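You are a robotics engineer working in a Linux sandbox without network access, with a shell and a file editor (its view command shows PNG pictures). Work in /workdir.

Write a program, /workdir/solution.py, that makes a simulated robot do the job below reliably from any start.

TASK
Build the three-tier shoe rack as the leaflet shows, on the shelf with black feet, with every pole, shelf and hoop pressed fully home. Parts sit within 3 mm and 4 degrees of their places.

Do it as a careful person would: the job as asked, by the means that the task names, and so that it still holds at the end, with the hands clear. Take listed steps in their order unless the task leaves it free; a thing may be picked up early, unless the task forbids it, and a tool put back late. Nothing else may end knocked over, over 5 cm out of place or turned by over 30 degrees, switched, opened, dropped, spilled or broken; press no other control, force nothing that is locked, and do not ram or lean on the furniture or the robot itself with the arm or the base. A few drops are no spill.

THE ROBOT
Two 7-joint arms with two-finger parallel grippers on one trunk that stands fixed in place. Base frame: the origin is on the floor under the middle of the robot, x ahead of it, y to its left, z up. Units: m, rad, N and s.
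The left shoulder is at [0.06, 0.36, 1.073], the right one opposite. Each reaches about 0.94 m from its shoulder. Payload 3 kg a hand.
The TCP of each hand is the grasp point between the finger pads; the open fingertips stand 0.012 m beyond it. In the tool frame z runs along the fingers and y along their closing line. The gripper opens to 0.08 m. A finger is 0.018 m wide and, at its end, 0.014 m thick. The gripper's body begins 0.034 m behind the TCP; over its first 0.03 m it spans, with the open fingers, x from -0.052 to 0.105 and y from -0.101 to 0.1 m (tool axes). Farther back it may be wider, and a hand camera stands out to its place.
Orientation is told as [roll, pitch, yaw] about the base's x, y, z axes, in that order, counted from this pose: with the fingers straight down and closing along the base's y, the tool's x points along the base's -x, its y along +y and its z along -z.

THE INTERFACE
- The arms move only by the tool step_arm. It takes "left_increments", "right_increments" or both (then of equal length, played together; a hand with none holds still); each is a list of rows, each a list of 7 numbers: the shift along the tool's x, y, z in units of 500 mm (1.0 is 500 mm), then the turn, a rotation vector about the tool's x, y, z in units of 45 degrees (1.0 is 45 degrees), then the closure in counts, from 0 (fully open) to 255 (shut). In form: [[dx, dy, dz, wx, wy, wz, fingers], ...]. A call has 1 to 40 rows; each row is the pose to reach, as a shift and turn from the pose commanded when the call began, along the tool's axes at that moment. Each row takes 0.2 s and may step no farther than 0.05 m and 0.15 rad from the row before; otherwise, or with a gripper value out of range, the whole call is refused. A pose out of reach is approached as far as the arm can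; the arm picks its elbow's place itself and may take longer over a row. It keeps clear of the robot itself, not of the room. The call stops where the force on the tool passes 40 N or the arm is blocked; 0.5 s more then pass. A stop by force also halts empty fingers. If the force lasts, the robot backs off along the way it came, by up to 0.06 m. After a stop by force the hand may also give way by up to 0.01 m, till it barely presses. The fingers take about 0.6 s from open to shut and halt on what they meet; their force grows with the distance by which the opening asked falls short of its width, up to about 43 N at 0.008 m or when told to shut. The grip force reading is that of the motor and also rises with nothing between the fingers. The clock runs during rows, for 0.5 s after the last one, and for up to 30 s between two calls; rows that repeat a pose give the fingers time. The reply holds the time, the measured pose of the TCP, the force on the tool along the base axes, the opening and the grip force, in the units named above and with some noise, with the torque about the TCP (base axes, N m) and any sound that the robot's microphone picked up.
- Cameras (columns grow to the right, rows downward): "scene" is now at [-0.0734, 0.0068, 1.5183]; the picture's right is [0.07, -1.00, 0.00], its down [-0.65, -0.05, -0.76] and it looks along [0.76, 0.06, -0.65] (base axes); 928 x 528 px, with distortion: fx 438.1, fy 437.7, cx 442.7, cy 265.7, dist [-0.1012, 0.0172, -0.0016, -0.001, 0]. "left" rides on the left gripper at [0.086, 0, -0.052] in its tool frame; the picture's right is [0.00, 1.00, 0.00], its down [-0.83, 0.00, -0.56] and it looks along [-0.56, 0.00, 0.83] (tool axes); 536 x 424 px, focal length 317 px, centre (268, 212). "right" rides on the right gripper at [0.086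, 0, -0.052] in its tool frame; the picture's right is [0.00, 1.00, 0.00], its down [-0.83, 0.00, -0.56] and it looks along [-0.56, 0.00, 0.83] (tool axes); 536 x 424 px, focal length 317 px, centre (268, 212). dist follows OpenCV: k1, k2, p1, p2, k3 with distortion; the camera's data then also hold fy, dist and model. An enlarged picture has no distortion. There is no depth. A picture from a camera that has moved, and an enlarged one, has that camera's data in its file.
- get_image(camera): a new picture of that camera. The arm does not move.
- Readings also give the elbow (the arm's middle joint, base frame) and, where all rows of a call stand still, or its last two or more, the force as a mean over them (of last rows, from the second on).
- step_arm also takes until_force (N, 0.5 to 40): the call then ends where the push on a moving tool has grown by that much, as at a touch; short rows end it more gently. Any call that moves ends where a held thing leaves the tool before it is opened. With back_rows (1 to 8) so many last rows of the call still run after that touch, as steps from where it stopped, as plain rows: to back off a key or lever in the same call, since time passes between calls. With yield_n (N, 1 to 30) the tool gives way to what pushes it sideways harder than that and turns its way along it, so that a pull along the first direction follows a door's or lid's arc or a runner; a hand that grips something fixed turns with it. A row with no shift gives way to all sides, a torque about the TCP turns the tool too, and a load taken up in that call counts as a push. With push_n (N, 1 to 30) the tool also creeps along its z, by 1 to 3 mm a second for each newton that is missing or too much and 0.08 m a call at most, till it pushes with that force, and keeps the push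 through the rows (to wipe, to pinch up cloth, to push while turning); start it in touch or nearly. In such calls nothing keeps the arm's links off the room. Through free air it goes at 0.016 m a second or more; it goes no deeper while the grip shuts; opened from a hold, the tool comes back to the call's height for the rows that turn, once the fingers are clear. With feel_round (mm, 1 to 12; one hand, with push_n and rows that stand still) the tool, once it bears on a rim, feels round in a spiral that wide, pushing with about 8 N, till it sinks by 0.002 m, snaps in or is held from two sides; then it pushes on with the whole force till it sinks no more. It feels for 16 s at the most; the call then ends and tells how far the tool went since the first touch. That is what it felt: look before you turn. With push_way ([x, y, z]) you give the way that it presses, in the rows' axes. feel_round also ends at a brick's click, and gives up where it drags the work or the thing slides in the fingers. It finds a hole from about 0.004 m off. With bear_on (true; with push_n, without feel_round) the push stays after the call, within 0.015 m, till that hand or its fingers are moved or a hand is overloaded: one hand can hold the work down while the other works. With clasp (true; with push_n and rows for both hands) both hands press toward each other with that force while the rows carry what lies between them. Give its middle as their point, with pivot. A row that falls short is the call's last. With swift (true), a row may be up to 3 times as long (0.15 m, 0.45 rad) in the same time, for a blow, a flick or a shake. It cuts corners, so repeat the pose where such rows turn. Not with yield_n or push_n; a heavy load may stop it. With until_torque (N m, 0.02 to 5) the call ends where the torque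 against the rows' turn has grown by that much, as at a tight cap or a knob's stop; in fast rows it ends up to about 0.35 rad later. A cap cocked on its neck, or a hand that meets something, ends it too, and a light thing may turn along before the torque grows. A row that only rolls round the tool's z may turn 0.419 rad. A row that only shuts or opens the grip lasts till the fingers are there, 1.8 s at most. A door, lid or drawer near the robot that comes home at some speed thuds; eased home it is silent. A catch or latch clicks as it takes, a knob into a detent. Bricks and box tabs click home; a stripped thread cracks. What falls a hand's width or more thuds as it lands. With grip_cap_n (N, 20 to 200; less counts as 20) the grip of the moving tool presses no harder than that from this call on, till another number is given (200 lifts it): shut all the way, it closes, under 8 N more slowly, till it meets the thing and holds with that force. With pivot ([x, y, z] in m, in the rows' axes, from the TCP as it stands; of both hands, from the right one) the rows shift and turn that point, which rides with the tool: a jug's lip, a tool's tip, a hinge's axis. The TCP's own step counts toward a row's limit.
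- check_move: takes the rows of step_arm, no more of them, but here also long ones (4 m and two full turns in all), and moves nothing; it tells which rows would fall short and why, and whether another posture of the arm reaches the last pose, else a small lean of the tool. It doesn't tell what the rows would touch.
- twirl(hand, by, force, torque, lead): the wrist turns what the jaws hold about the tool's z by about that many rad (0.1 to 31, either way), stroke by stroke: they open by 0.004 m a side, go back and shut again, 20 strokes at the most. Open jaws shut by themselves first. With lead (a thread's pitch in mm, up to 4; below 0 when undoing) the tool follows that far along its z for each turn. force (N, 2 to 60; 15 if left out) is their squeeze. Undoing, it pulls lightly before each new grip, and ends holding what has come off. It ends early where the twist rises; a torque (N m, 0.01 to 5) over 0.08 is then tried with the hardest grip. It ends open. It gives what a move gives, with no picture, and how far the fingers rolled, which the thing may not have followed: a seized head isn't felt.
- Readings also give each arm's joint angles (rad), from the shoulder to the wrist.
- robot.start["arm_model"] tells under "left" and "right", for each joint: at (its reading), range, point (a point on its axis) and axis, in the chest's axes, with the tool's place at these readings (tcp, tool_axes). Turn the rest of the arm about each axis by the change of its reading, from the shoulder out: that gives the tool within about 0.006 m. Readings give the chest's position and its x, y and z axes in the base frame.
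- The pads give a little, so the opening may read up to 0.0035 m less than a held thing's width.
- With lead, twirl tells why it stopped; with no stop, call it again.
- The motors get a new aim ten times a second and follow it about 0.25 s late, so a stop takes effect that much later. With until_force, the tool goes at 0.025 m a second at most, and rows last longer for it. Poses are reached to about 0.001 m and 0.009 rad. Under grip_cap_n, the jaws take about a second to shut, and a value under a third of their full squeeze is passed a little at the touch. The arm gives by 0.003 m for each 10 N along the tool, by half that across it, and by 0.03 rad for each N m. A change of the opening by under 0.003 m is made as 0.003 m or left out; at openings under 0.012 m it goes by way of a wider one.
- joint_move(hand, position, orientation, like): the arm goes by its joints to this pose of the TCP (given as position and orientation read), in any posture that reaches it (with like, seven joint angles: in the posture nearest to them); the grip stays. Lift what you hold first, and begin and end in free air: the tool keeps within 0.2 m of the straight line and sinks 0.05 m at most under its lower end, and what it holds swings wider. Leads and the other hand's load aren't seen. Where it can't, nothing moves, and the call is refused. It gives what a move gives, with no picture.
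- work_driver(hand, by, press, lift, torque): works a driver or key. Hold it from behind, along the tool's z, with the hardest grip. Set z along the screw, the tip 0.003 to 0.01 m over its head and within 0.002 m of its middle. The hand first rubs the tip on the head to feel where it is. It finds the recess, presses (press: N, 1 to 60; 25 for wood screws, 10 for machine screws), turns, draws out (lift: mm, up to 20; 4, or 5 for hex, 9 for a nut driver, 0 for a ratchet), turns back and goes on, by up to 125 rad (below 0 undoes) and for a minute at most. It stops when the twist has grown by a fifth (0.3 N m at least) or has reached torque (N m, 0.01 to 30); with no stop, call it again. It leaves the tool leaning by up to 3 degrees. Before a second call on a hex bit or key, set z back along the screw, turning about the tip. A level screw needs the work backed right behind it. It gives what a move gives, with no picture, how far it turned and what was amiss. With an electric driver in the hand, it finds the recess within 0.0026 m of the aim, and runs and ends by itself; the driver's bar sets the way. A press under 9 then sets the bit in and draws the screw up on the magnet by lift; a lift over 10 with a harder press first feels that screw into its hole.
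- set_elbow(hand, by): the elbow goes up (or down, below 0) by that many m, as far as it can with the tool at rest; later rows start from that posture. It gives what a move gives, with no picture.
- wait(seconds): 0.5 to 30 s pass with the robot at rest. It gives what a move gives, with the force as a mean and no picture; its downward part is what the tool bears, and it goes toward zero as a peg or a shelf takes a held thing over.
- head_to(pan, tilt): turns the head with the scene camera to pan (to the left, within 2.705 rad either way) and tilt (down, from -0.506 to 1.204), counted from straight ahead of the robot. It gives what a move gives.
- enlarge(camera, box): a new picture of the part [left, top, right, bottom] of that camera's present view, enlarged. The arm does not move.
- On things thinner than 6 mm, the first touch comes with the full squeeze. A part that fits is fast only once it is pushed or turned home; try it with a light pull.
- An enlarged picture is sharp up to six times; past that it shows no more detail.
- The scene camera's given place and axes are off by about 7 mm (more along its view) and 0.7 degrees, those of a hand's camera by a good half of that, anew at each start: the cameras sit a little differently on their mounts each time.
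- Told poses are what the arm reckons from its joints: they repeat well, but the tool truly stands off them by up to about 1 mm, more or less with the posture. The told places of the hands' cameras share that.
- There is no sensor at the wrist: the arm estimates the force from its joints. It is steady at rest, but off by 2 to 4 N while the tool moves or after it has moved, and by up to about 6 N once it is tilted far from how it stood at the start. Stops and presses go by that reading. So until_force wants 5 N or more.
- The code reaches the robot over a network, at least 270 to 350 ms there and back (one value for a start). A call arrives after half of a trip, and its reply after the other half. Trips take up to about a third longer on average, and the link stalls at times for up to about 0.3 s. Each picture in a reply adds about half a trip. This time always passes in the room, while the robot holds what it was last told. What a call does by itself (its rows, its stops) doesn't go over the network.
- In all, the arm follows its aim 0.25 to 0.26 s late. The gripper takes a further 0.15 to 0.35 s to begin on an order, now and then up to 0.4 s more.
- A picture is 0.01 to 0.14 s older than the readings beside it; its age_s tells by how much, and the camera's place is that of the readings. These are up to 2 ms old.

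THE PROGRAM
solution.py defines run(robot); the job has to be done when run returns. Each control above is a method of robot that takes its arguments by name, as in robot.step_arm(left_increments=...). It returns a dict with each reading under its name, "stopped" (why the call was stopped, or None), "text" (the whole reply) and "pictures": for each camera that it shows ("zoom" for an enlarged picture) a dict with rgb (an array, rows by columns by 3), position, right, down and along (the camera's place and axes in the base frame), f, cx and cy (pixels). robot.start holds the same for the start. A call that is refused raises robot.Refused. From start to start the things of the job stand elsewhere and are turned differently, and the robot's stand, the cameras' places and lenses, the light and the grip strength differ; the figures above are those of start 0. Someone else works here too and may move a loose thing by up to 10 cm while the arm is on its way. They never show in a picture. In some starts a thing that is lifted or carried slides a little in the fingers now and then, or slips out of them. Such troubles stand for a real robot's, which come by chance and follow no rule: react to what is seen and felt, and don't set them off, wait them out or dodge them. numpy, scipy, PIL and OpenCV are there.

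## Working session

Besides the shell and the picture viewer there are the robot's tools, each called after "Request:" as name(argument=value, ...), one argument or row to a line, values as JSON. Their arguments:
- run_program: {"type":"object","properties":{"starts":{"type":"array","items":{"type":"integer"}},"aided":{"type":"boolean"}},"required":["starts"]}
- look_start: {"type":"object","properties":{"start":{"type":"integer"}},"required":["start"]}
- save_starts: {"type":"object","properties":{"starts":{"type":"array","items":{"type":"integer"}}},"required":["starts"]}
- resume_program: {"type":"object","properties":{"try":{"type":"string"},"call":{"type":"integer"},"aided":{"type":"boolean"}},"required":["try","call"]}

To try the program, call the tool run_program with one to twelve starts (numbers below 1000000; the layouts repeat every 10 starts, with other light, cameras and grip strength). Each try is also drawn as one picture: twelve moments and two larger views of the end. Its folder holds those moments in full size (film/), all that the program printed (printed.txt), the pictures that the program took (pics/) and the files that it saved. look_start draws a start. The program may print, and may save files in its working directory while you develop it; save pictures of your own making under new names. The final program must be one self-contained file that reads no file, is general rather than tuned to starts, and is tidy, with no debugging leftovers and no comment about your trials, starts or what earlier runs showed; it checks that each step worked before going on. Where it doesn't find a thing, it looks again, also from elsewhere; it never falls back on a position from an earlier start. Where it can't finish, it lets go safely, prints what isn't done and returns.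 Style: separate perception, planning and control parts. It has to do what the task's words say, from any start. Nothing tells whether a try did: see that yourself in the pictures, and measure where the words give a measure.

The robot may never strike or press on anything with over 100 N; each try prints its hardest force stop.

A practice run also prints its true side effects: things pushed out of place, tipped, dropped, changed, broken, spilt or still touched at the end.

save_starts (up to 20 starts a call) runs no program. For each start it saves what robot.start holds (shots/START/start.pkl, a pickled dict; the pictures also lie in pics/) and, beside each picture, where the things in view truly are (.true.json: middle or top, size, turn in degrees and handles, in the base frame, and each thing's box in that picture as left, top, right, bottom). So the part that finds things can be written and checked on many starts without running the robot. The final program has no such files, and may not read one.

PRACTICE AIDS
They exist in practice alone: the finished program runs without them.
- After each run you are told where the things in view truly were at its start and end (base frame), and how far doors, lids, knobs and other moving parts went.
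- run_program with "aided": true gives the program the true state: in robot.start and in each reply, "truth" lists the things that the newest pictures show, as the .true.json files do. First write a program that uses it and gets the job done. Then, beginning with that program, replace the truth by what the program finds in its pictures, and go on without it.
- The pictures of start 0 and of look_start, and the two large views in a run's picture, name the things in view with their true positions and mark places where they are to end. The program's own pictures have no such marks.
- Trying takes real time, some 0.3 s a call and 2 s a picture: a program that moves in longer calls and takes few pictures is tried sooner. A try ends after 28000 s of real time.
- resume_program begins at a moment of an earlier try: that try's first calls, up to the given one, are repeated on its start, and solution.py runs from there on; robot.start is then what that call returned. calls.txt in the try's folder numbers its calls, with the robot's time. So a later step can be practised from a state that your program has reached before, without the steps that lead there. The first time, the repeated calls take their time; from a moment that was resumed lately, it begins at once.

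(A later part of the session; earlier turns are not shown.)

View /workdir/runs/055_start141/film.png

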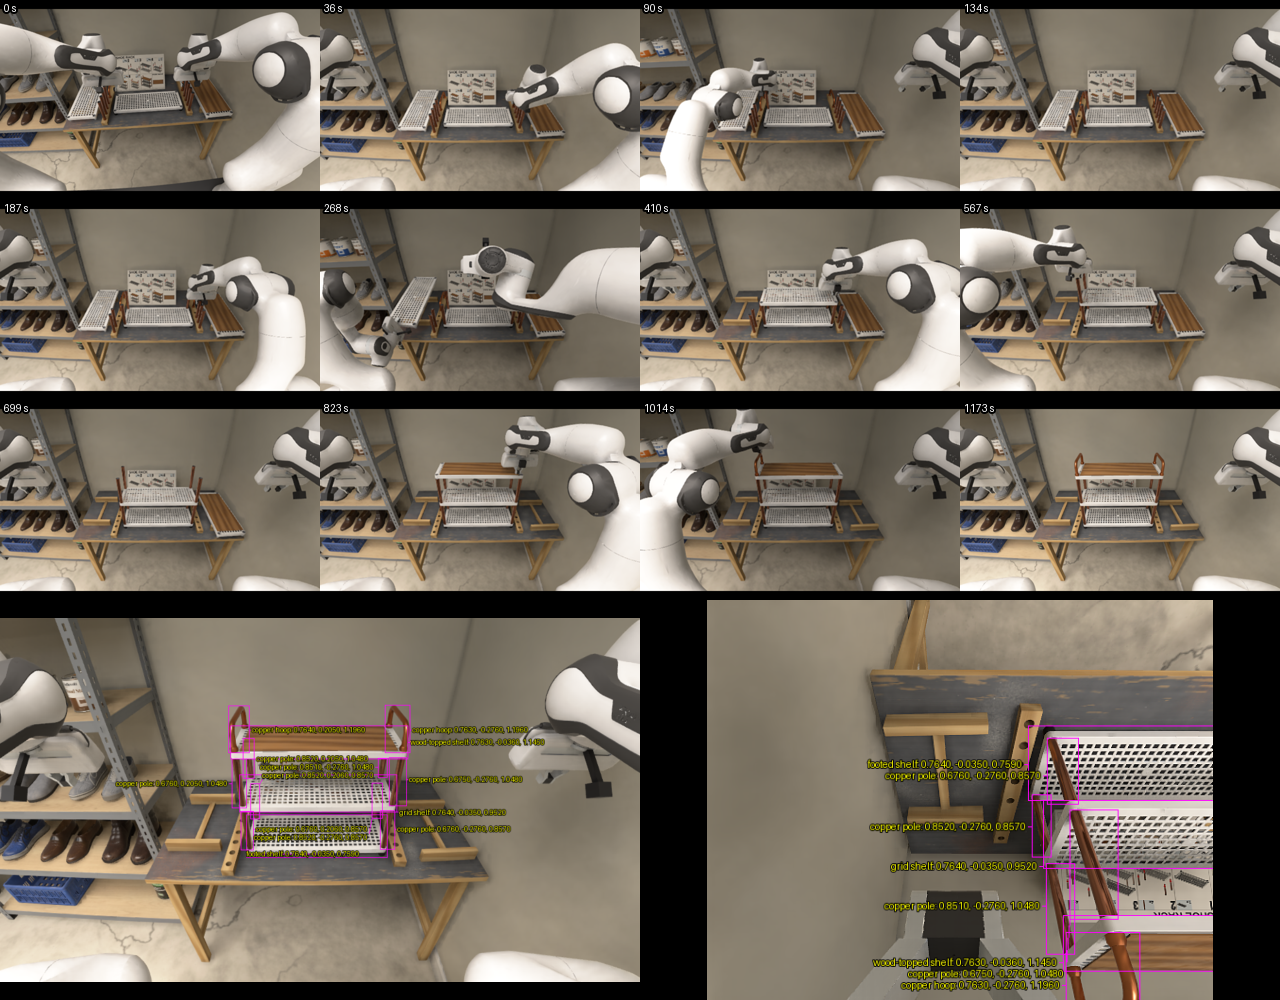

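```bash
cd /workdir; for r in 141 144 145; do cat runs/055_start$r/printed.txt; done; grep -v -E "^[0-9]+ [0-9.]+ s [a-z_]+$" runs/055_start14[1245]/calls.txt | head; md5sum solution.py runs/055_start141/solution.py; sed -n '36,60p' runs/055_start141/calls.txt | tr '\n' ';'
```

```text
Trouble with the far left pole: a part slipped out of the left hand.
The rack is built.
Trouble with the near right pole: a part slipped out of the right hand.
The rack is built.
Trouble with the far left pole: a part slipped out of the left hand.
The rack is built.
5b8315ce8e8bacd93db2647179470584  solution.py
5b8315ce8e8bacd93db2647179470584  runs/055_start141/solution.py
36 63.4 s step_arm;37 64.9 s step_arm;38 66.5 s step_arm;39 67.8 s step_arm;40 69.9 s step_arm;41 70.2 s enlarge;42 70.8 s enlarge;43 72.9 s step_arm;44 74.8 s step_arm;45 78.7 s step_arm;46 79.8 s step_arm;47 81.3 s step_arm;48 82.8 s step_arm;49 84.2 s step_arm;50 85.7 s step_arm;51 87.2 s step_arm;52 88.3 s step_arm;53 89.9 s step_arm;54 91.8 s step_arm;55 93.2 s step_arm;56 93.6 s get_image;57 94.9 s step_arm;58 97.0 s joint_move;59 98.3 s step_arm;60 98.6 s get_image;
```

Request:
run_program(
  starts=[2310,4571,7782,9013,15424,28735,31906,47657,50238,66149,71860,83491],
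)

```text
start 2310: the program ran to its end; ended at 1119 s after 700 calls; force stops 0; side effects: none; picture: runs/056_start2310/film.png
truly, at the start (base frame, m): footed shelf middle [0.791, -0.029, 0.76], turned -93.0 degrees; grid shelf middle [0.827, 0.433, 0.787], turned -2.0 degrees; wood-topped shelf middle [0.844, -0.513, 0.788], turned 0.0 degrees; copper pole middle [0.605, 0.271, 0.834], turned -90.0 degrees; copper pole middle [0.66, 0.271, 0.834], turned -90.0 degrees; copper pole middle [0.715, 0.271, 0.834], turned -90.0 degrees; copper pole middle [0.77, 0.272, 0.834], turned -90.0 degrees; copper pole middle [0.647, -0.353, 0.834], turned -87.0 degrees; copper pole middle [0.702, -0.35, 0.834], turned -87.0 degrees; copper pole middle [0.757, -0.346, 0.834], turned -87.0 degrees; copper pole middle [0.812, -0.343, 0.834], turned -87.0 degrees; copper hoop middle [0.93, 0.272, 0.802], turned -90.0 degrees; copper hoop middle [0.972, -0.333, 0.802], turned -87.0 degrees; drying block middle [0.852, -0.34, 0.754], turned -87.0 degrees; drying rest middle [0.844, -0.513, 0.762], turned -90.0 degrees; drying block middle [0.81, 0.272, 0.754], turned -90.0 degrees
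truly, at the end (base frame, m): footed shelf middle [0.791, -0.029, 0.759], turned -93.0 degrees; grid shelf middle [0.791, -0.029, 0.952], turned -93.0 degrees; wood-topped shelf middle [0.791, -0.029, 1.145], turned 87.0 degrees; copper pole middle [0.893, 0.206, 1.048], turned -95.0 degrees; copper pole middle [0.718, 0.216, 1.048], turned -96.0 degrees; copper pole middle [0.718, 0.216, 0.857], turned -96.0 degrees; copper pole middle [0.893, 0.206, 0.857], turned -95.0 degrees; copper pole middle [0.864, -0.275, 1.048], turned -83.0 degrees; copper pole middle [0.688, -0.264, 1.048], turned -173.0 degrees; copper pole middle [0.689, -0.264, 0.857], turned -82.0 degrees; copper pole middle [0.865, -0.275, 0.857], turned -175.0 degrees; copper hoop middle [0.805, 0.211, 1.196], turned -93.0 degrees; copper hoop middle [0.776, -0.269, 1.196], turned -93.0 degrees
The rack is built.

start 4571: the program ran to its end; ended at 1128 s after 702 calls; force stops 0; side effects: none; picture: runs/056_start4571/film.png
truly, at the start (base frame, m): footed shelf middle [0.765, -0.035, 0.76], turned -90.0 degrees; grid shelf middle [0.855, 0.427, 0.787], turned 0.0 degrees; wood-topped shelf middle [0.795, -0.51, 0.788], turned 2.0 degrees; copper pole middle [0.607, 0.271, 0.834], turned -91.0 degrees; copper pole middle [0.662, 0.27, 0.834], turned -91.0 degrees; copper pole middle [0.717, 0.268, 0.834], turned -91.0 degrees; copper pole middle [0.772, 0.267, 0.834], turned -91.0 degrees; copper pole middle [0.643, -0.328, 0.834], turned -92.0 degrees; copper pole middle [0.698, -0.33, 0.834], turned -92.0 degrees; copper pole middle [0.753, -0.331, 0.834], turned -92.0 degrees; copper pole middle [0.808, -0.333, 0.834], turned -92.0 degrees; copper hoop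 middle [0.932, 0.262, 0.802], turned -91.0 degrees; copper hoop middle [0.968, -0.337, 0.802], turned -92.0 degrees; drying block middle [0.812, 0.266, 0.754], turned -91.0 degrees; drying rest middle [0.855, 0.427, 0.762], turned -90.0 degrees
truly, at the end (base frame, m): footed shelf middle [0.765, -0.036, 0.759], turned -90.0 degrees; grid shelf middle [0.765, -0.035, 0.952], turned -90.0 degrees; wood-topped shelf middle [0.765, -0.035, 1.145], turned 90.0 degrees; copper pole middle [0.853, 0.205, 1.048], turned -97.0 degrees; copper pole middle [0.677, 0.205, 1.048], turned -7.0 degrees; copper pole middle [0.677, 0.205, 0.857], turned -98.0 degrees; copper pole middle [0.853, 0.205, 0.857], turned -121.0 degrees; copper pole middle [0.853, -0.276, 1.048], turned -89.0 degrees; copper pole middle [0.677, -0.276, 1.048], turned -177.0 degrees; copper pole middle [0.678, -0.276, 0.857], turned -88.0 degrees; copper pole middle [0.854, -0.276, 0.857], turned -65.0 degrees; copper hoop middle [0.765, 0.205, 1.196], turned -90.0 degrees; copper hoop middle [0.765, -0.276, 1.196], turned -90.0 degrees
The rack is built.

start 7782: the program ran to its end; ended at 1132 s after 692 calls; force stops 0; side effects: none; picture: runs/056_start7782/film.png
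truly, at the start (base frame, m): footed shelf middle [0.75, -0.043, 0.76], turned -90.0 degrees; grid shelf middle [0.866, 0.423, 0.787], turned 1.0 degrees; wood-topped shelf middle [0.808, -0.489, 0.788], turned -3.0 degrees; copper pole middle [0.628, 0.261, 0.834], turned -89.0 degrees; copper pole middle [0.683, 0.261, 0.834], turned -89.0 degrees; copper pole middle [0.738, 0.262, 0.834], turned -89.0 degrees; copper pole middle [0.793, 0.263, 0.834], turned -89.0 degrees; copper pole middle [0.63, -0.34, 0.834], turned -90.0 degrees; copper pole middle [0.685, -0.34, 0.834], turned -90.0 degrees; copper pole middle [0.74, -0.34, 0.834], turned -90.0 degrees; copper pole middle [0.795, -0.34, 0.834], turned -90.0 degrees; copper hoop middle [0.953, 0.264, 0.802], turned -89.0 degrees; copper hoop middle [0.955, -0.34, 0.802], turned -90.0 degrees
truly, at the end (base frame, m): footed shelf middle [0.75, -0.043, 0.759], turned -90.0 degrees; grid shelf middle [0.749, -0.042, 0.952], turned -90.0 degrees; wood-topped shelf middle [0.749, -0.042, 1.145], turned 90.0 degrees; copper pole middle [0.836, 0.199, 1.048], turned -76.0 degrees; copper pole middle [0.66, 0.198, 1.048], turned -7.0 degrees; copper pole middle [0.66, 0.198, 0.857], turned -97.0 degrees; copper pole middle [0.836, 0.198, 0.857], turned -119.0 degrees; copper pole middle [0.838, -0.283, 1.048], turned -177.0 degrees; copper pole middle [0.662, -0.283, 1.048], turned -177.0 degrees; copper pole middle [0.663, -0.284, 0.857], turned -86.0 degrees; copper pole middle [0.839, -0.283, 0.857], turned -87.0 degrees; copper hoop middle [0.748, 0.198, 1.196], turned -90.0 degrees; copper hoop middle [0.75, -0.283, 1.196], turned -90.0 degrees
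The rack is built.

start 9013: the program ran to its end; ended at 1149 s after 722 calls; force stops 0; side effects: none; picture: runs/056_start9013/film.png
truly, at the start (base frame, m): footed shelf middle [0.761, -0.034, 0.76], turned -92.0 degrees; grid shelf middle [0.82, 0.416, 0.787], turned 4.0 degrees; wood-topped shelf middle [0.84, -0.494, 0.788], turned 1.0 degrees; copper pole middle [0.605, 0.265, 0.834], turned -90.0 degrees; copper pole middle [0.66, 0.264, 0.834], turned -90.0 degrees; copper pole middle [0.715, 0.264, 0.834], turned -90.0 degrees; copper pole middle [0.77, 0.264, 0.834], turned -90.0 degrees; copper pole middle [0.628, -0.329, 0.834], turned -90.0 degrees; copper pole middle [0.683, -0.329, 0.834], turned -90.0 degrees; copper pole middle [0.738, -0.329, 0.834], turned -90.0 degrees; copper pole middle [0.793, -0.329, 0.834], turned -90.0 degrees; copper hoop middle [0.93, 0.263, 0.802], turned -90.0 degrees; copper hoop middle [0.953, -0.33, 0.802], turned -90.0 degrees; drying block middle [0.833, -0.329, 0.754], turned -90.0 degrees; drying block middle [0.81, 0.263, 0.754], turned -90.0 degrees; drying rest middle [0.84, -0.494, 0.762], turned -89.0 degrees
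truly, at the end (base frame, m): footed shelf middle [0.762, -0.034, 0.759], turned -92.0 degrees; grid shelf middle [0.762, -0.034, 0.952], turned -92.0 degrees; wood-topped shelf middle [0.762, -0.034, 1.145], turned 88.0 degrees; copper pole middle [0.859, 0.203, 1.048], turned -96.0 degrees; copper pole middle [0.683, 0.21, 1.048], turned -13.0 degrees; copper pole middle [0.683, 0.21, 0.857], turned -97.0 degrees; copper pole middle [0.859, 0.203, 0.857], turned -6.0 degrees; copper pole middle [0.84, -0.278, 1.048], turned -87.0 degrees; copper pole middle [0.664, -0.271, 1.048], turned -176.0 degrees; copper pole middle [0.664, -0.271, 0.857], turned -86.0 degrees; copper pole middle [0.84, -0.278, 0.857], turned -88.0 degrees; copper hoop middle [0.771, 0.206, 1.196], turned -92.0 degrees; copper hoop middle [0.752, -0.275, 1.196], turned -92.0 degrees
Trouble with the near left pole: a part slipped out of the left hand.
The rack is built.

start 15424: the program ran to its end; ended at 1154 s after 723 calls; force stops 0; side effects: none; picture: runs/056_start15424/film.png
truly, at the start (base frame, m): footed shelf middle [0.765, -0.035, 0.76], turned -90.0 degrees; grid shelf middle [0.85, 0.422, 0.787], turned 0.0 degrees; wood-topped shelf middle [0.85, -0.492, 0.788], turned 0.0 degrees; copper pole middle [0.63, 0.27, 0.834], turned -90.0 degrees; copper pole middle [0.685, 0.27, 0.834], turned -90.0 degrees; copper pole middle [0.74, 0.27, 0.834], turned -90.0 degrees; copper pole middle [0.795, 0.27, 0.834], turned -90.0 degrees; copper pole middle [0.63, -0.34, 0.834], turned -90.0 degrees; copper pole middle [0.685, -0.34, 0.834], turned -90.0 degrees; copper pole middle [0.74, -0.34, 0.834], turned -90.0 degrees; copper pole middle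 [0.795, -0.34, 0.834], turned -90.0 degrees; copper hoop middle [0.955, 0.27, 0.802], turned -90.0 degrees; copper hoop middle [0.955, -0.34, 0.802], turned -90.0 degrees; drying block middle [0.835, 0.27, 0.754], turned -90.0 degrees; drying block middle [0.835, -0.34, 0.754], turned -90.0 degrees
truly, at the end (base frame, m): footed shelf middle [0.765, -0.036, 0.759], turned -90.0 degrees; grid shelf middle [0.765, -0.036, 0.952], turned -90.0 degrees; wood-topped shelf middle [0.765, -0.036, 1.145], turned 90.0 degrees; copper pole middle [0.853, 0.205, 1.048], turned -96.0 degrees; copper pole middle [0.677, 0.205, 1.048], turned -7.0 degrees; copper pole middle [0.677, 0.205, 0.857], turned -97.0 degrees; copper pole middle [0.853, 0.205, 0.857], turned -5.0 degrees; copper pole middle [0.853, -0.276, 1.048], turned -87.0 degrees; copper pole middle [0.677, -0.276, 1.048], turned -176.0 degrees; copper pole middle [0.677, -0.276, 0.857], turned -86.0 degrees; copper pole middle [0.853, -0.276, 0.857], turned -63.0 degrees; copper hoop middle [0.765, 0.205, 1.196], turned -90.0 degrees; copper hoop middle [0.765, -0.276, 1.196], turned -90.0 degrees
Trouble with the near right pole: it slid in the fingers.
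The rack is built.

start 28735: the program ran to its end; ended at 1103 s after 706 calls; force stops 0; side effects: none; picture: runs/056_start28735/film.png
truly, at the start (base frame, m): footed shelf middle [0.765, -0.035, 0.76], turned -90.0 degrees; grid shelf middle [0.85, 0.422, 0.787], turned 0.0 degrees; wood-topped shelf middle [0.85, -0.492, 0.788], turned 0.0 degrees; copper pole middle [0.63, 0.27, 0.834], turned -90.0 degrees; copper pole middle [0.685, 0.27, 0.834], turned -90.0 degrees; copper pole middle [0.74, 0.27, 0.834], turned -90.0 degrees; copper pole middle [0.795, 0.27, 0.834], turned -90.0 degrees; copper pole middle [0.63, -0.34, 0.834], turned -90.0 degrees; copper pole middle [0.685, -0.34, 0.834], turned -90.0 degrees; copper pole middle [0.74, -0.34, 0.834], turned -90.0 degrees; copper pole middle [0.795, -0.34, 0.834], turned -90.0 degrees; copper hoop middle [0.955, 0.27, 0.802], turned -90.0 degrees; copper hoop middle [0.955, -0.34, 0.802], turned -90.0 degrees
truly, at the end (base frame, m): footed shelf middle [0.765, -0.035, 0.759], turned -90.0 degrees; grid shelf middle [0.765, -0.035, 0.952], turned -90.0 degrees; wood-topped shelf middle [0.765, -0.035, 1.145], turned 90.0 degrees; copper pole middle [0.853, 0.205, 1.048], turned -96.0 degrees; copper pole middle [0.677, 0.205, 1.048], turned -7.0 degrees; copper pole middle [0.677, 0.205, 0.857], turned -97.0 degrees; copper pole middle [0.853, 0.205, 0.857], turned -5.0 degrees; copper pole middle [0.853, -0.276, 1.048], turned -87.0 degrees; copper pole middle [0.677, -0.276, 1.048], turned -176.0 degrees; copper pole middle [0.677, -0.276, 0.857], turned -86.0 degrees; copper pole middle [0.853, -0.276, 0.857], turned -63.0 degrees; copper hoop middle [0.765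, 0.205, 1.196], turned -90.0 degrees; copper hoop middle [0.765, -0.276, 1.196], turned -90.0 degrees
The rack is built.

start 31906: the program ran to its end; ended at 1127 s after 684 calls; force stops 0; side effects: none; picture: runs/056_start31906/film.png
truly, at the start (base frame, m): footed shelf middle [0.765, -0.035, 0.76], turned -90.0 degrees; grid shelf middle [0.85, 0.422, 0.787], turned 0.0 degrees; wood-topped shelf middle [0.85, -0.492, 0.788], turned 0.0 degrees; copper pole middle [0.63, 0.27, 0.834], turned -90.0 degrees; copper pole middle [0.685, 0.27, 0.834], turned -90.0 degrees; copper pole middle [0.74, 0.27, 0.834], turned -90.0 degrees; copper pole middle [0.795, 0.27, 0.834], turned -90.0 degrees; copper pole middle [0.63, -0.34, 0.834], turned -90.0 degrees; copper pole middle [0.685, -0.34, 0.834], turned -90.0 degrees; copper pole middle [0.74, -0.34, 0.834], turned -90.0 degrees; copper pole middle [0.795, -0.34, 0.834], turned -90.0 degrees; copper hoop middle [0.955, 0.27, 0.802], turned -90.0 degrees; copper hoop middle [0.955, -0.34, 0.802], turned -90.0 degrees; drying block middle [0.835, 0.27, 0.754], turned -90.0 degrees; drying block middle [0.835, -0.34, 0.754], turned -90.0 degrees; drying rest middle [0.85, 0.422, 0.762], turned -90.0 degrees
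truly, at the end (base frame, m): footed shelf middle [0.765, -0.034, 0.759], turned -90.0 degrees; grid shelf middle [0.764, -0.034, 0.952], turned -90.0 degrees; wood-topped shelf middle [0.764, -0.034, 1.145], turned 90.0 degrees; copper pole middle [0.853, 0.206, 1.048], turned -96.0 degrees; copper pole middle [0.677, 0.206, 1.048], turned -7.0 degrees; copper pole middle [0.677, 0.206, 0.857], turned -97.0 degrees; copper pole middle [0.853, 0.206, 0.857], turned -6.0 degrees; copper pole middle [0.851, -0.275, 1.048], turned -87.0 degrees; copper pole middle [0.675, -0.275, 1.048], turned -176.0 degrees; copper pole middle [0.676, -0.275, 0.857], turned -86.0 degrees; copper pole middle [0.852, -0.275, 0.857], turned -63.0 degrees; copper hoop middle [0.765, 0.206, 1.196], turned -90.0 degrees; copper hoop middle [0.763, -0.275, 1.196], turned -90.0 degrees
The rack is built.

start 47657: the program ran to its end; ended at 1092 s after 671 calls; force stops 0; side effects: none; picture: runs/056_start47657/film.png
truly, at the start (base frame, m): footed shelf middle [0.765, -0.035, 0.76], turned -90.0 degrees; grid shelf middle [0.85, 0.422, 0.787], turned 0.0 degrees; wood-topped shelf middle [0.85, -0.492, 0.788], turned 0.0 degrees; copper pole middle [0.63, 0.27, 0.834], turned -90.0 degrees; copper pole middle [0.685, 0.27, 0.834], turned -90.0 degrees; copper pole middle [0.74, 0.27, 0.834], turned -90.0 degrees; copper pole middle [0.795, 0.27, 0.834], turned -90.0 degrees; copper pole middle [0.63, -0.34, 0.834], turned -90.0 degrees; copper pole middle [0.685, -0.34, 0.834], turned -90.0 degrees; copper pole middle [0.74, -0.34, 0.834], turned -90.0 degrees; copper pole middle [0.795, -0.34, 0.834], turned -90.0 degrees; copper hoop middle [0.955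, 0.27, 0.802], turned -90.0 degrees; copper hoop middle [0.955, -0.34, 0.802], turned -90.0 degrees; drying block middle [0.835, -0.34, 0.754], turned -90.0 degrees; drying rest middle [0.85, -0.492, 0.762], turned -90.0 degrees; drying block middle [0.835, 0.27, 0.754], turned -90.0 degrees
truly, at the end (base frame, m): footed shelf middle [0.764, -0.035, 0.759], turned -90.0 degrees; grid shelf middle [0.764, -0.035, 0.952], turned -90.0 degrees; wood-topped shelf middle [0.764, -0.035, 1.145], turned 90.0 degrees; copper pole middle [0.853, 0.206, 1.048], turned -95.0 degrees; copper pole middle [0.677, 0.206, 1.048], turned -7.0 degrees; copper pole middle [0.677, 0.206, 0.857], turned -98.0 degrees; copper pole middle [0.853, 0.206, 0.857], turned -6.0 degrees; copper pole middle [0.851, -0.276, 1.048], turned -87.0 degrees; copper pole middle [0.675, -0.275, 1.048], turned -176.0 degrees; copper pole middle [0.675, -0.275, 0.857], turned -86.0 degrees; copper pole middle [0.851, -0.276, 0.857], turned -63.0 degrees; copper hoop middle [0.764, 0.206, 1.196], turned -90.0 degrees; copper hoop middle [0.763, -0.275, 1.196], turned -90.0 degrees
The rack is built.

start 50238: the program ran to its end; ended at 1156 s after 699 calls; force stops 0; side effects: none; picture: runs/056_start50238/film.png
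truly, at the start (base frame, m): footed shelf middle [0.765, -0.035, 0.76], turned -90.0 degrees; grid shelf middle [0.85, 0.422, 0.787], turned 0.0 degrees; wood-topped shelf middle [0.85, -0.492, 0.788], turned 0.0 degrees; copper pole middle [0.63, 0.27, 0.834], turned -90.0 degrees; copper pole middle [0.685, 0.27, 0.834], turned -90.0 degrees; copper pole middle [0.74, 0.27, 0.834], turned -90.0 degrees; copper pole middle [0.795, 0.27, 0.834], turned -90.0 degrees; copper pole middle [0.63, -0.34, 0.834], turned -90.0 degrees; copper pole middle [0.685, -0.34, 0.834], turned -90.0 degrees; copper pole middle [0.74, -0.34, 0.834], turned -90.0 degrees; copper pole middle [0.795, -0.34, 0.834], turned -90.0 degrees; copper hoop middle [0.955, 0.27, 0.802], turned -90.0 degrees; copper hoop middle [0.955, -0.34, 0.802], turned -90.0 degrees; drying block middle [0.835, 0.27, 0.754], turned -90.0 degrees; drying rest middle [0.85, 0.422, 0.762], turned -90.0 degrees
truly, at the end (base frame, m): footed shelf middle [0.765, -0.036, 0.759], turned -90.0 degrees; grid shelf middle [0.764, -0.036, 0.952], turned -90.0 degrees; wood-topped shelf middle [0.764, -0.036, 1.145], turned 90.0 degrees; copper pole middle [0.853, 0.204, 1.048], turned -96.0 degrees; copper pole middle [0.677, 0.205, 1.048], turned -7.0 degrees; copper pole middle [0.677, 0.205, 0.857], turned -97.0 degrees; copper pole middle [0.853, 0.205, 0.857], turned -119.0 degrees; copper pole middle [0.852, -0.277, 1.048], turned -87.0 degrees; copper pole middle [0.676, -0.276, 1.048], turned -176.0 degrees; copper pole middle [0.676, -0.276, 0.857], turned -86.0 degrees; copper pole middle [0.852, -0.277, 0.857], turned -63.0 degrees; copper hoop middle [0.765, 0.205, 1.196], turned -90.0 degrees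; copper hoop middle [0.763, -0.277, 1.196], turned -90.0 degrees
The rack is built.

start 66149: the program ran to its end; ended at 1090 s after 694 calls; force stops 0; side effects: none; picture: runs/056_start66149/film.png
truly, at the start (base frame, m): footed shelf middle [0.765, -0.035, 0.76], turned -90.0 degrees; grid shelf middle [0.85, 0.422, 0.787], turned 0.0 degrees; wood-topped shelf middle [0.85, -0.492, 0.788], turned 0.0 degrees; copper pole middle [0.63, 0.27, 0.834], turned -90.0 degrees; copper pole middle [0.685, 0.27, 0.834], turned -90.0 degrees; copper pole middle [0.74, 0.27, 0.834], turned -90.0 degrees; copper pole middle [0.795, 0.27, 0.834], turned -90.0 degrees; copper pole middle [0.63, -0.34, 0.834], turned -90.0 degrees; copper pole middle [0.685, -0.34, 0.834], turned -90.0 degrees; copper pole middle [0.74, -0.34, 0.834], turned -90.0 degrees; copper pole middle [0.795, -0.34, 0.834], turned -90.0 degrees; copper hoop middle [0.955, 0.27, 0.802], turned -90.0 degrees; copper hoop middle [0.955, -0.34, 0.802], turned -90.0 degrees; drying block middle [0.835, -0.34, 0.754], turned -90.0 degrees; drying rest middle [0.85, -0.492, 0.762], turned -90.0 degrees
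truly, at the end (base frame, m): footed shelf middle [0.765, -0.035, 0.759], turned -90.0 degrees; grid shelf middle [0.765, -0.035, 0.952], turned -90.0 degrees; wood-topped shelf middle [0.764, -0.035, 1.145], turned 90.0 degrees; copper pole middle [0.853, 0.205, 1.048], turned -96.0 degrees; copper pole middle [0.677, 0.206, 1.048], turned -7.0 degrees; copper pole middle [0.677, 0.206, 0.857], turned -97.0 degrees; copper pole middle [0.853, 0.205, 0.857], turned -6.0 degrees; copper pole middle [0.852, -0.276, 1.048], turned -88.0 degrees; copper pole middle [0.676, -0.276, 1.048], turned -176.0 degrees; copper pole middle [0.677, -0.276, 0.857], turned -87.0 degrees; copper pole middle [0.853, -0.276, 0.857], turned -63.0 degrees; copper hoop middle [0.765, 0.205, 1.196], turned -90.0 degrees; copper hoop middle [0.764, -0.276, 1.196], turned -90.0 degrees
The rack is built.

start 71860: the program ran to its end; ended at 1128 s after 696 calls; force stops 0; side effects: none; picture: runs/056_start71860/film.png
truly, at the start (base frame, m): footed shelf middle [0.791, -0.029, 0.76], turned -93.0 degrees; grid shelf middle [0.827, 0.433, 0.787], turned -2.0 degrees; wood-topped shelf middle [0.844, -0.513, 0.788], turned 0.0 degrees; copper pole middle [0.605, 0.271, 0.834], turned -90.0 degrees; copper pole middle [0.66, 0.271, 0.834], turned -90.0 degrees; copper pole middle [0.715, 0.271, 0.834], turned -90.0 degrees; copper pole middle [0.77, 0.272, 0.834], turned -90.0 degrees; copper pole middle [0.647, -0.353, 0.834], turned -87.0 degrees; copper pole middle [0.702, -0.35, 0.834], turned -87.0 degrees; copper pole middle [0.757, -0.346, 0.834], turned -87.0 degrees; copper pole middle [0.812, -0.343, 0.834], turned -87.0 degrees; copper hoop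 middle [0.93, 0.272, 0.802], turned -90.0 degrees; copper hoop middle [0.972, -0.333, 0.802], turned -87.0 degrees; drying block middle [0.81, 0.272, 0.754], turned -90.0 degrees
truly, at the end (base frame, m): footed shelf middle [0.791, -0.029, 0.759], turned -94.0 degrees; grid shelf middle [0.791, -0.029, 0.952], turned -94.0 degrees; wood-topped shelf middle [0.79, -0.03, 1.145], turned 86.0 degrees; copper pole middle [0.893, 0.205, 1.048], turned -95.0 degrees; copper pole middle [0.718, 0.216, 1.048], turned -96.0 degrees; copper pole middle [0.718, 0.216, 0.857], turned -96.0 degrees; copper pole middle [0.893, 0.206, 0.857], turned -95.0 degrees; copper pole middle [0.863, -0.275, 1.048], turned -82.0 degrees; copper pole middle [0.688, -0.264, 1.048], turned -174.0 degrees; copper pole middle [0.688, -0.264, 0.857], turned -82.0 degrees; copper pole middle [0.864, -0.275, 0.857], turned -175.0 degrees; copper hoop middle [0.806, 0.21, 1.196], turned -94.0 degrees; copper hoop middle [0.775, -0.27, 1.196], turned -94.0 degrees
The rack is built.

start 83491: the program ran to its end; ended at 1085 s after 674 calls; force stops 0; side effects: none; picture: runs/056_start83491/film.png
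truly, at the start (base frame, m): footed shelf middle [0.765, -0.035, 0.76], turned -90.0 degrees; grid shelf middle [0.855, 0.427, 0.787], turned 0.0 degrees; wood-topped shelf middle [0.795, -0.51, 0.788], turned 2.0 degrees; copper pole middle [0.607, 0.271, 0.834], turned -91.0 degrees; copper pole middle [0.662, 0.27, 0.834], turned -91.0 degrees; copper pole middle [0.717, 0.268, 0.834], turned -91.0 degrees; copper pole middle [0.772, 0.267, 0.834], turned -91.0 degrees; copper pole middle [0.643, -0.328, 0.834], turned -92.0 degrees; copper pole middle [0.698, -0.33, 0.834], turned -92.0 degrees; copper pole middle [0.753, -0.331, 0.834], turned -92.0 degrees; copper pole middle [0.808, -0.333, 0.834], turned -92.0 degrees; copper hoop middle [0.932, 0.262, 0.802], turned -91.0 degrees; copper hoop middle [0.968, -0.337, 0.802], turned -92.0 degrees; drying rest middle [0.795, -0.51, 0.762], turned -88.0 degrees; drying block middle [0.848, -0.334, 0.754], turned -92.0 degrees
truly, at the end (base frame, m): footed shelf middle [0.765, -0.035, 0.759], turned -90.0 degrees; grid shelf middle [0.765, -0.035, 0.952], turned -90.0 degrees; wood-topped shelf middle [0.764, -0.035, 1.145], turned 90.0 degrees; copper pole middle [0.853, 0.206, 1.048], turned -97.0 degrees; copper pole middle [0.677, 0.206, 1.048], turned -7.0 degrees; copper pole middle [0.677, 0.206, 0.857], turned -99.0 degrees; copper pole middle [0.853, 0.206, 0.857], turned -121.0 degrees; copper pole middle [0.852, -0.275, 1.048], turned -89.0 degrees; copper pole middle [0.676, -0.275, 1.048], turned -176.0 degrees; copper pole middle [0.677, -0.275, 0.857], turned -88.0 degrees; copper pole middle [0.853, -0.276, 0.857], turned -65.0 degrees; copper hoop middle [0.765, 0.206, 1.196], turned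 -90.0 degrees; copper hoop middle [0.764, -0.275, 1.196], turned -90.0 degrees
The rack is built.
```

View /workdir/runs/056_start83491/film.png

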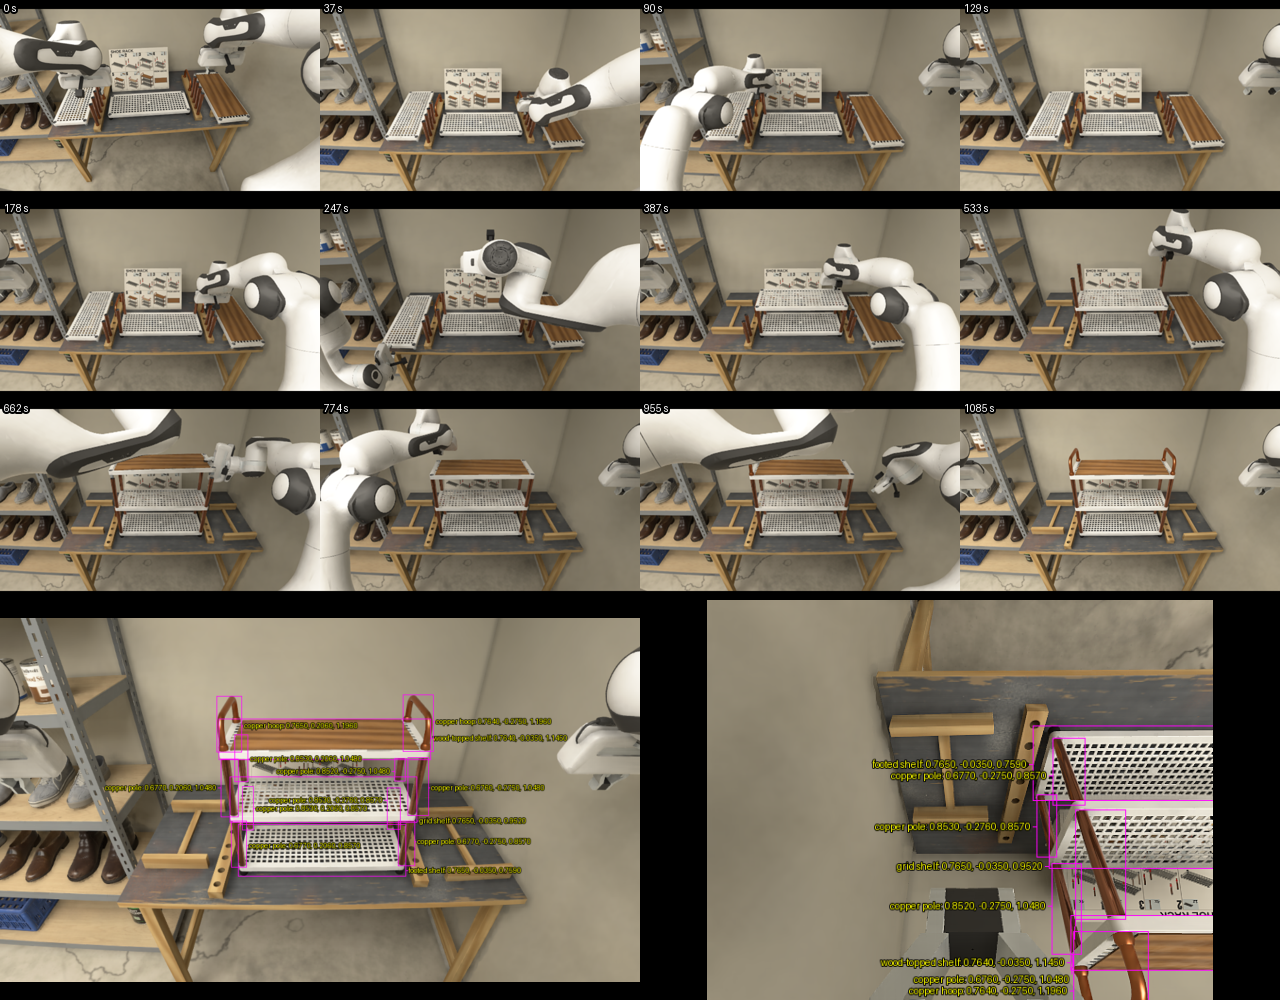

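```bash
cd /workdir; md5sum solution.py runs/055_start140/solution.py runs/056_start83491/solution.py; grep -c -E "note\(|open\(|pickle|truth" solution.py; cat runs/05[56]_start*/printed.txt | sed 's/the \(near\|far\) \(left\|right\) pole/a pole/; s/\(left\|right\) hand/hand/' | sort | uniq -c
```

```text
5b8315ce8e8bacd93db2647179470584  solution.py
5b8315ce8e8bacd93db2647179470584  runs/055_start140/solution.py
5b8315ce8e8bacd93db2647179470584  runs/056_start83491/solution.py
0
     24 The rack is built.
      4 Trouble with a pole: a part slipped out of the hand.
      1 Trouble with a pole: it slid in the fingers.
```

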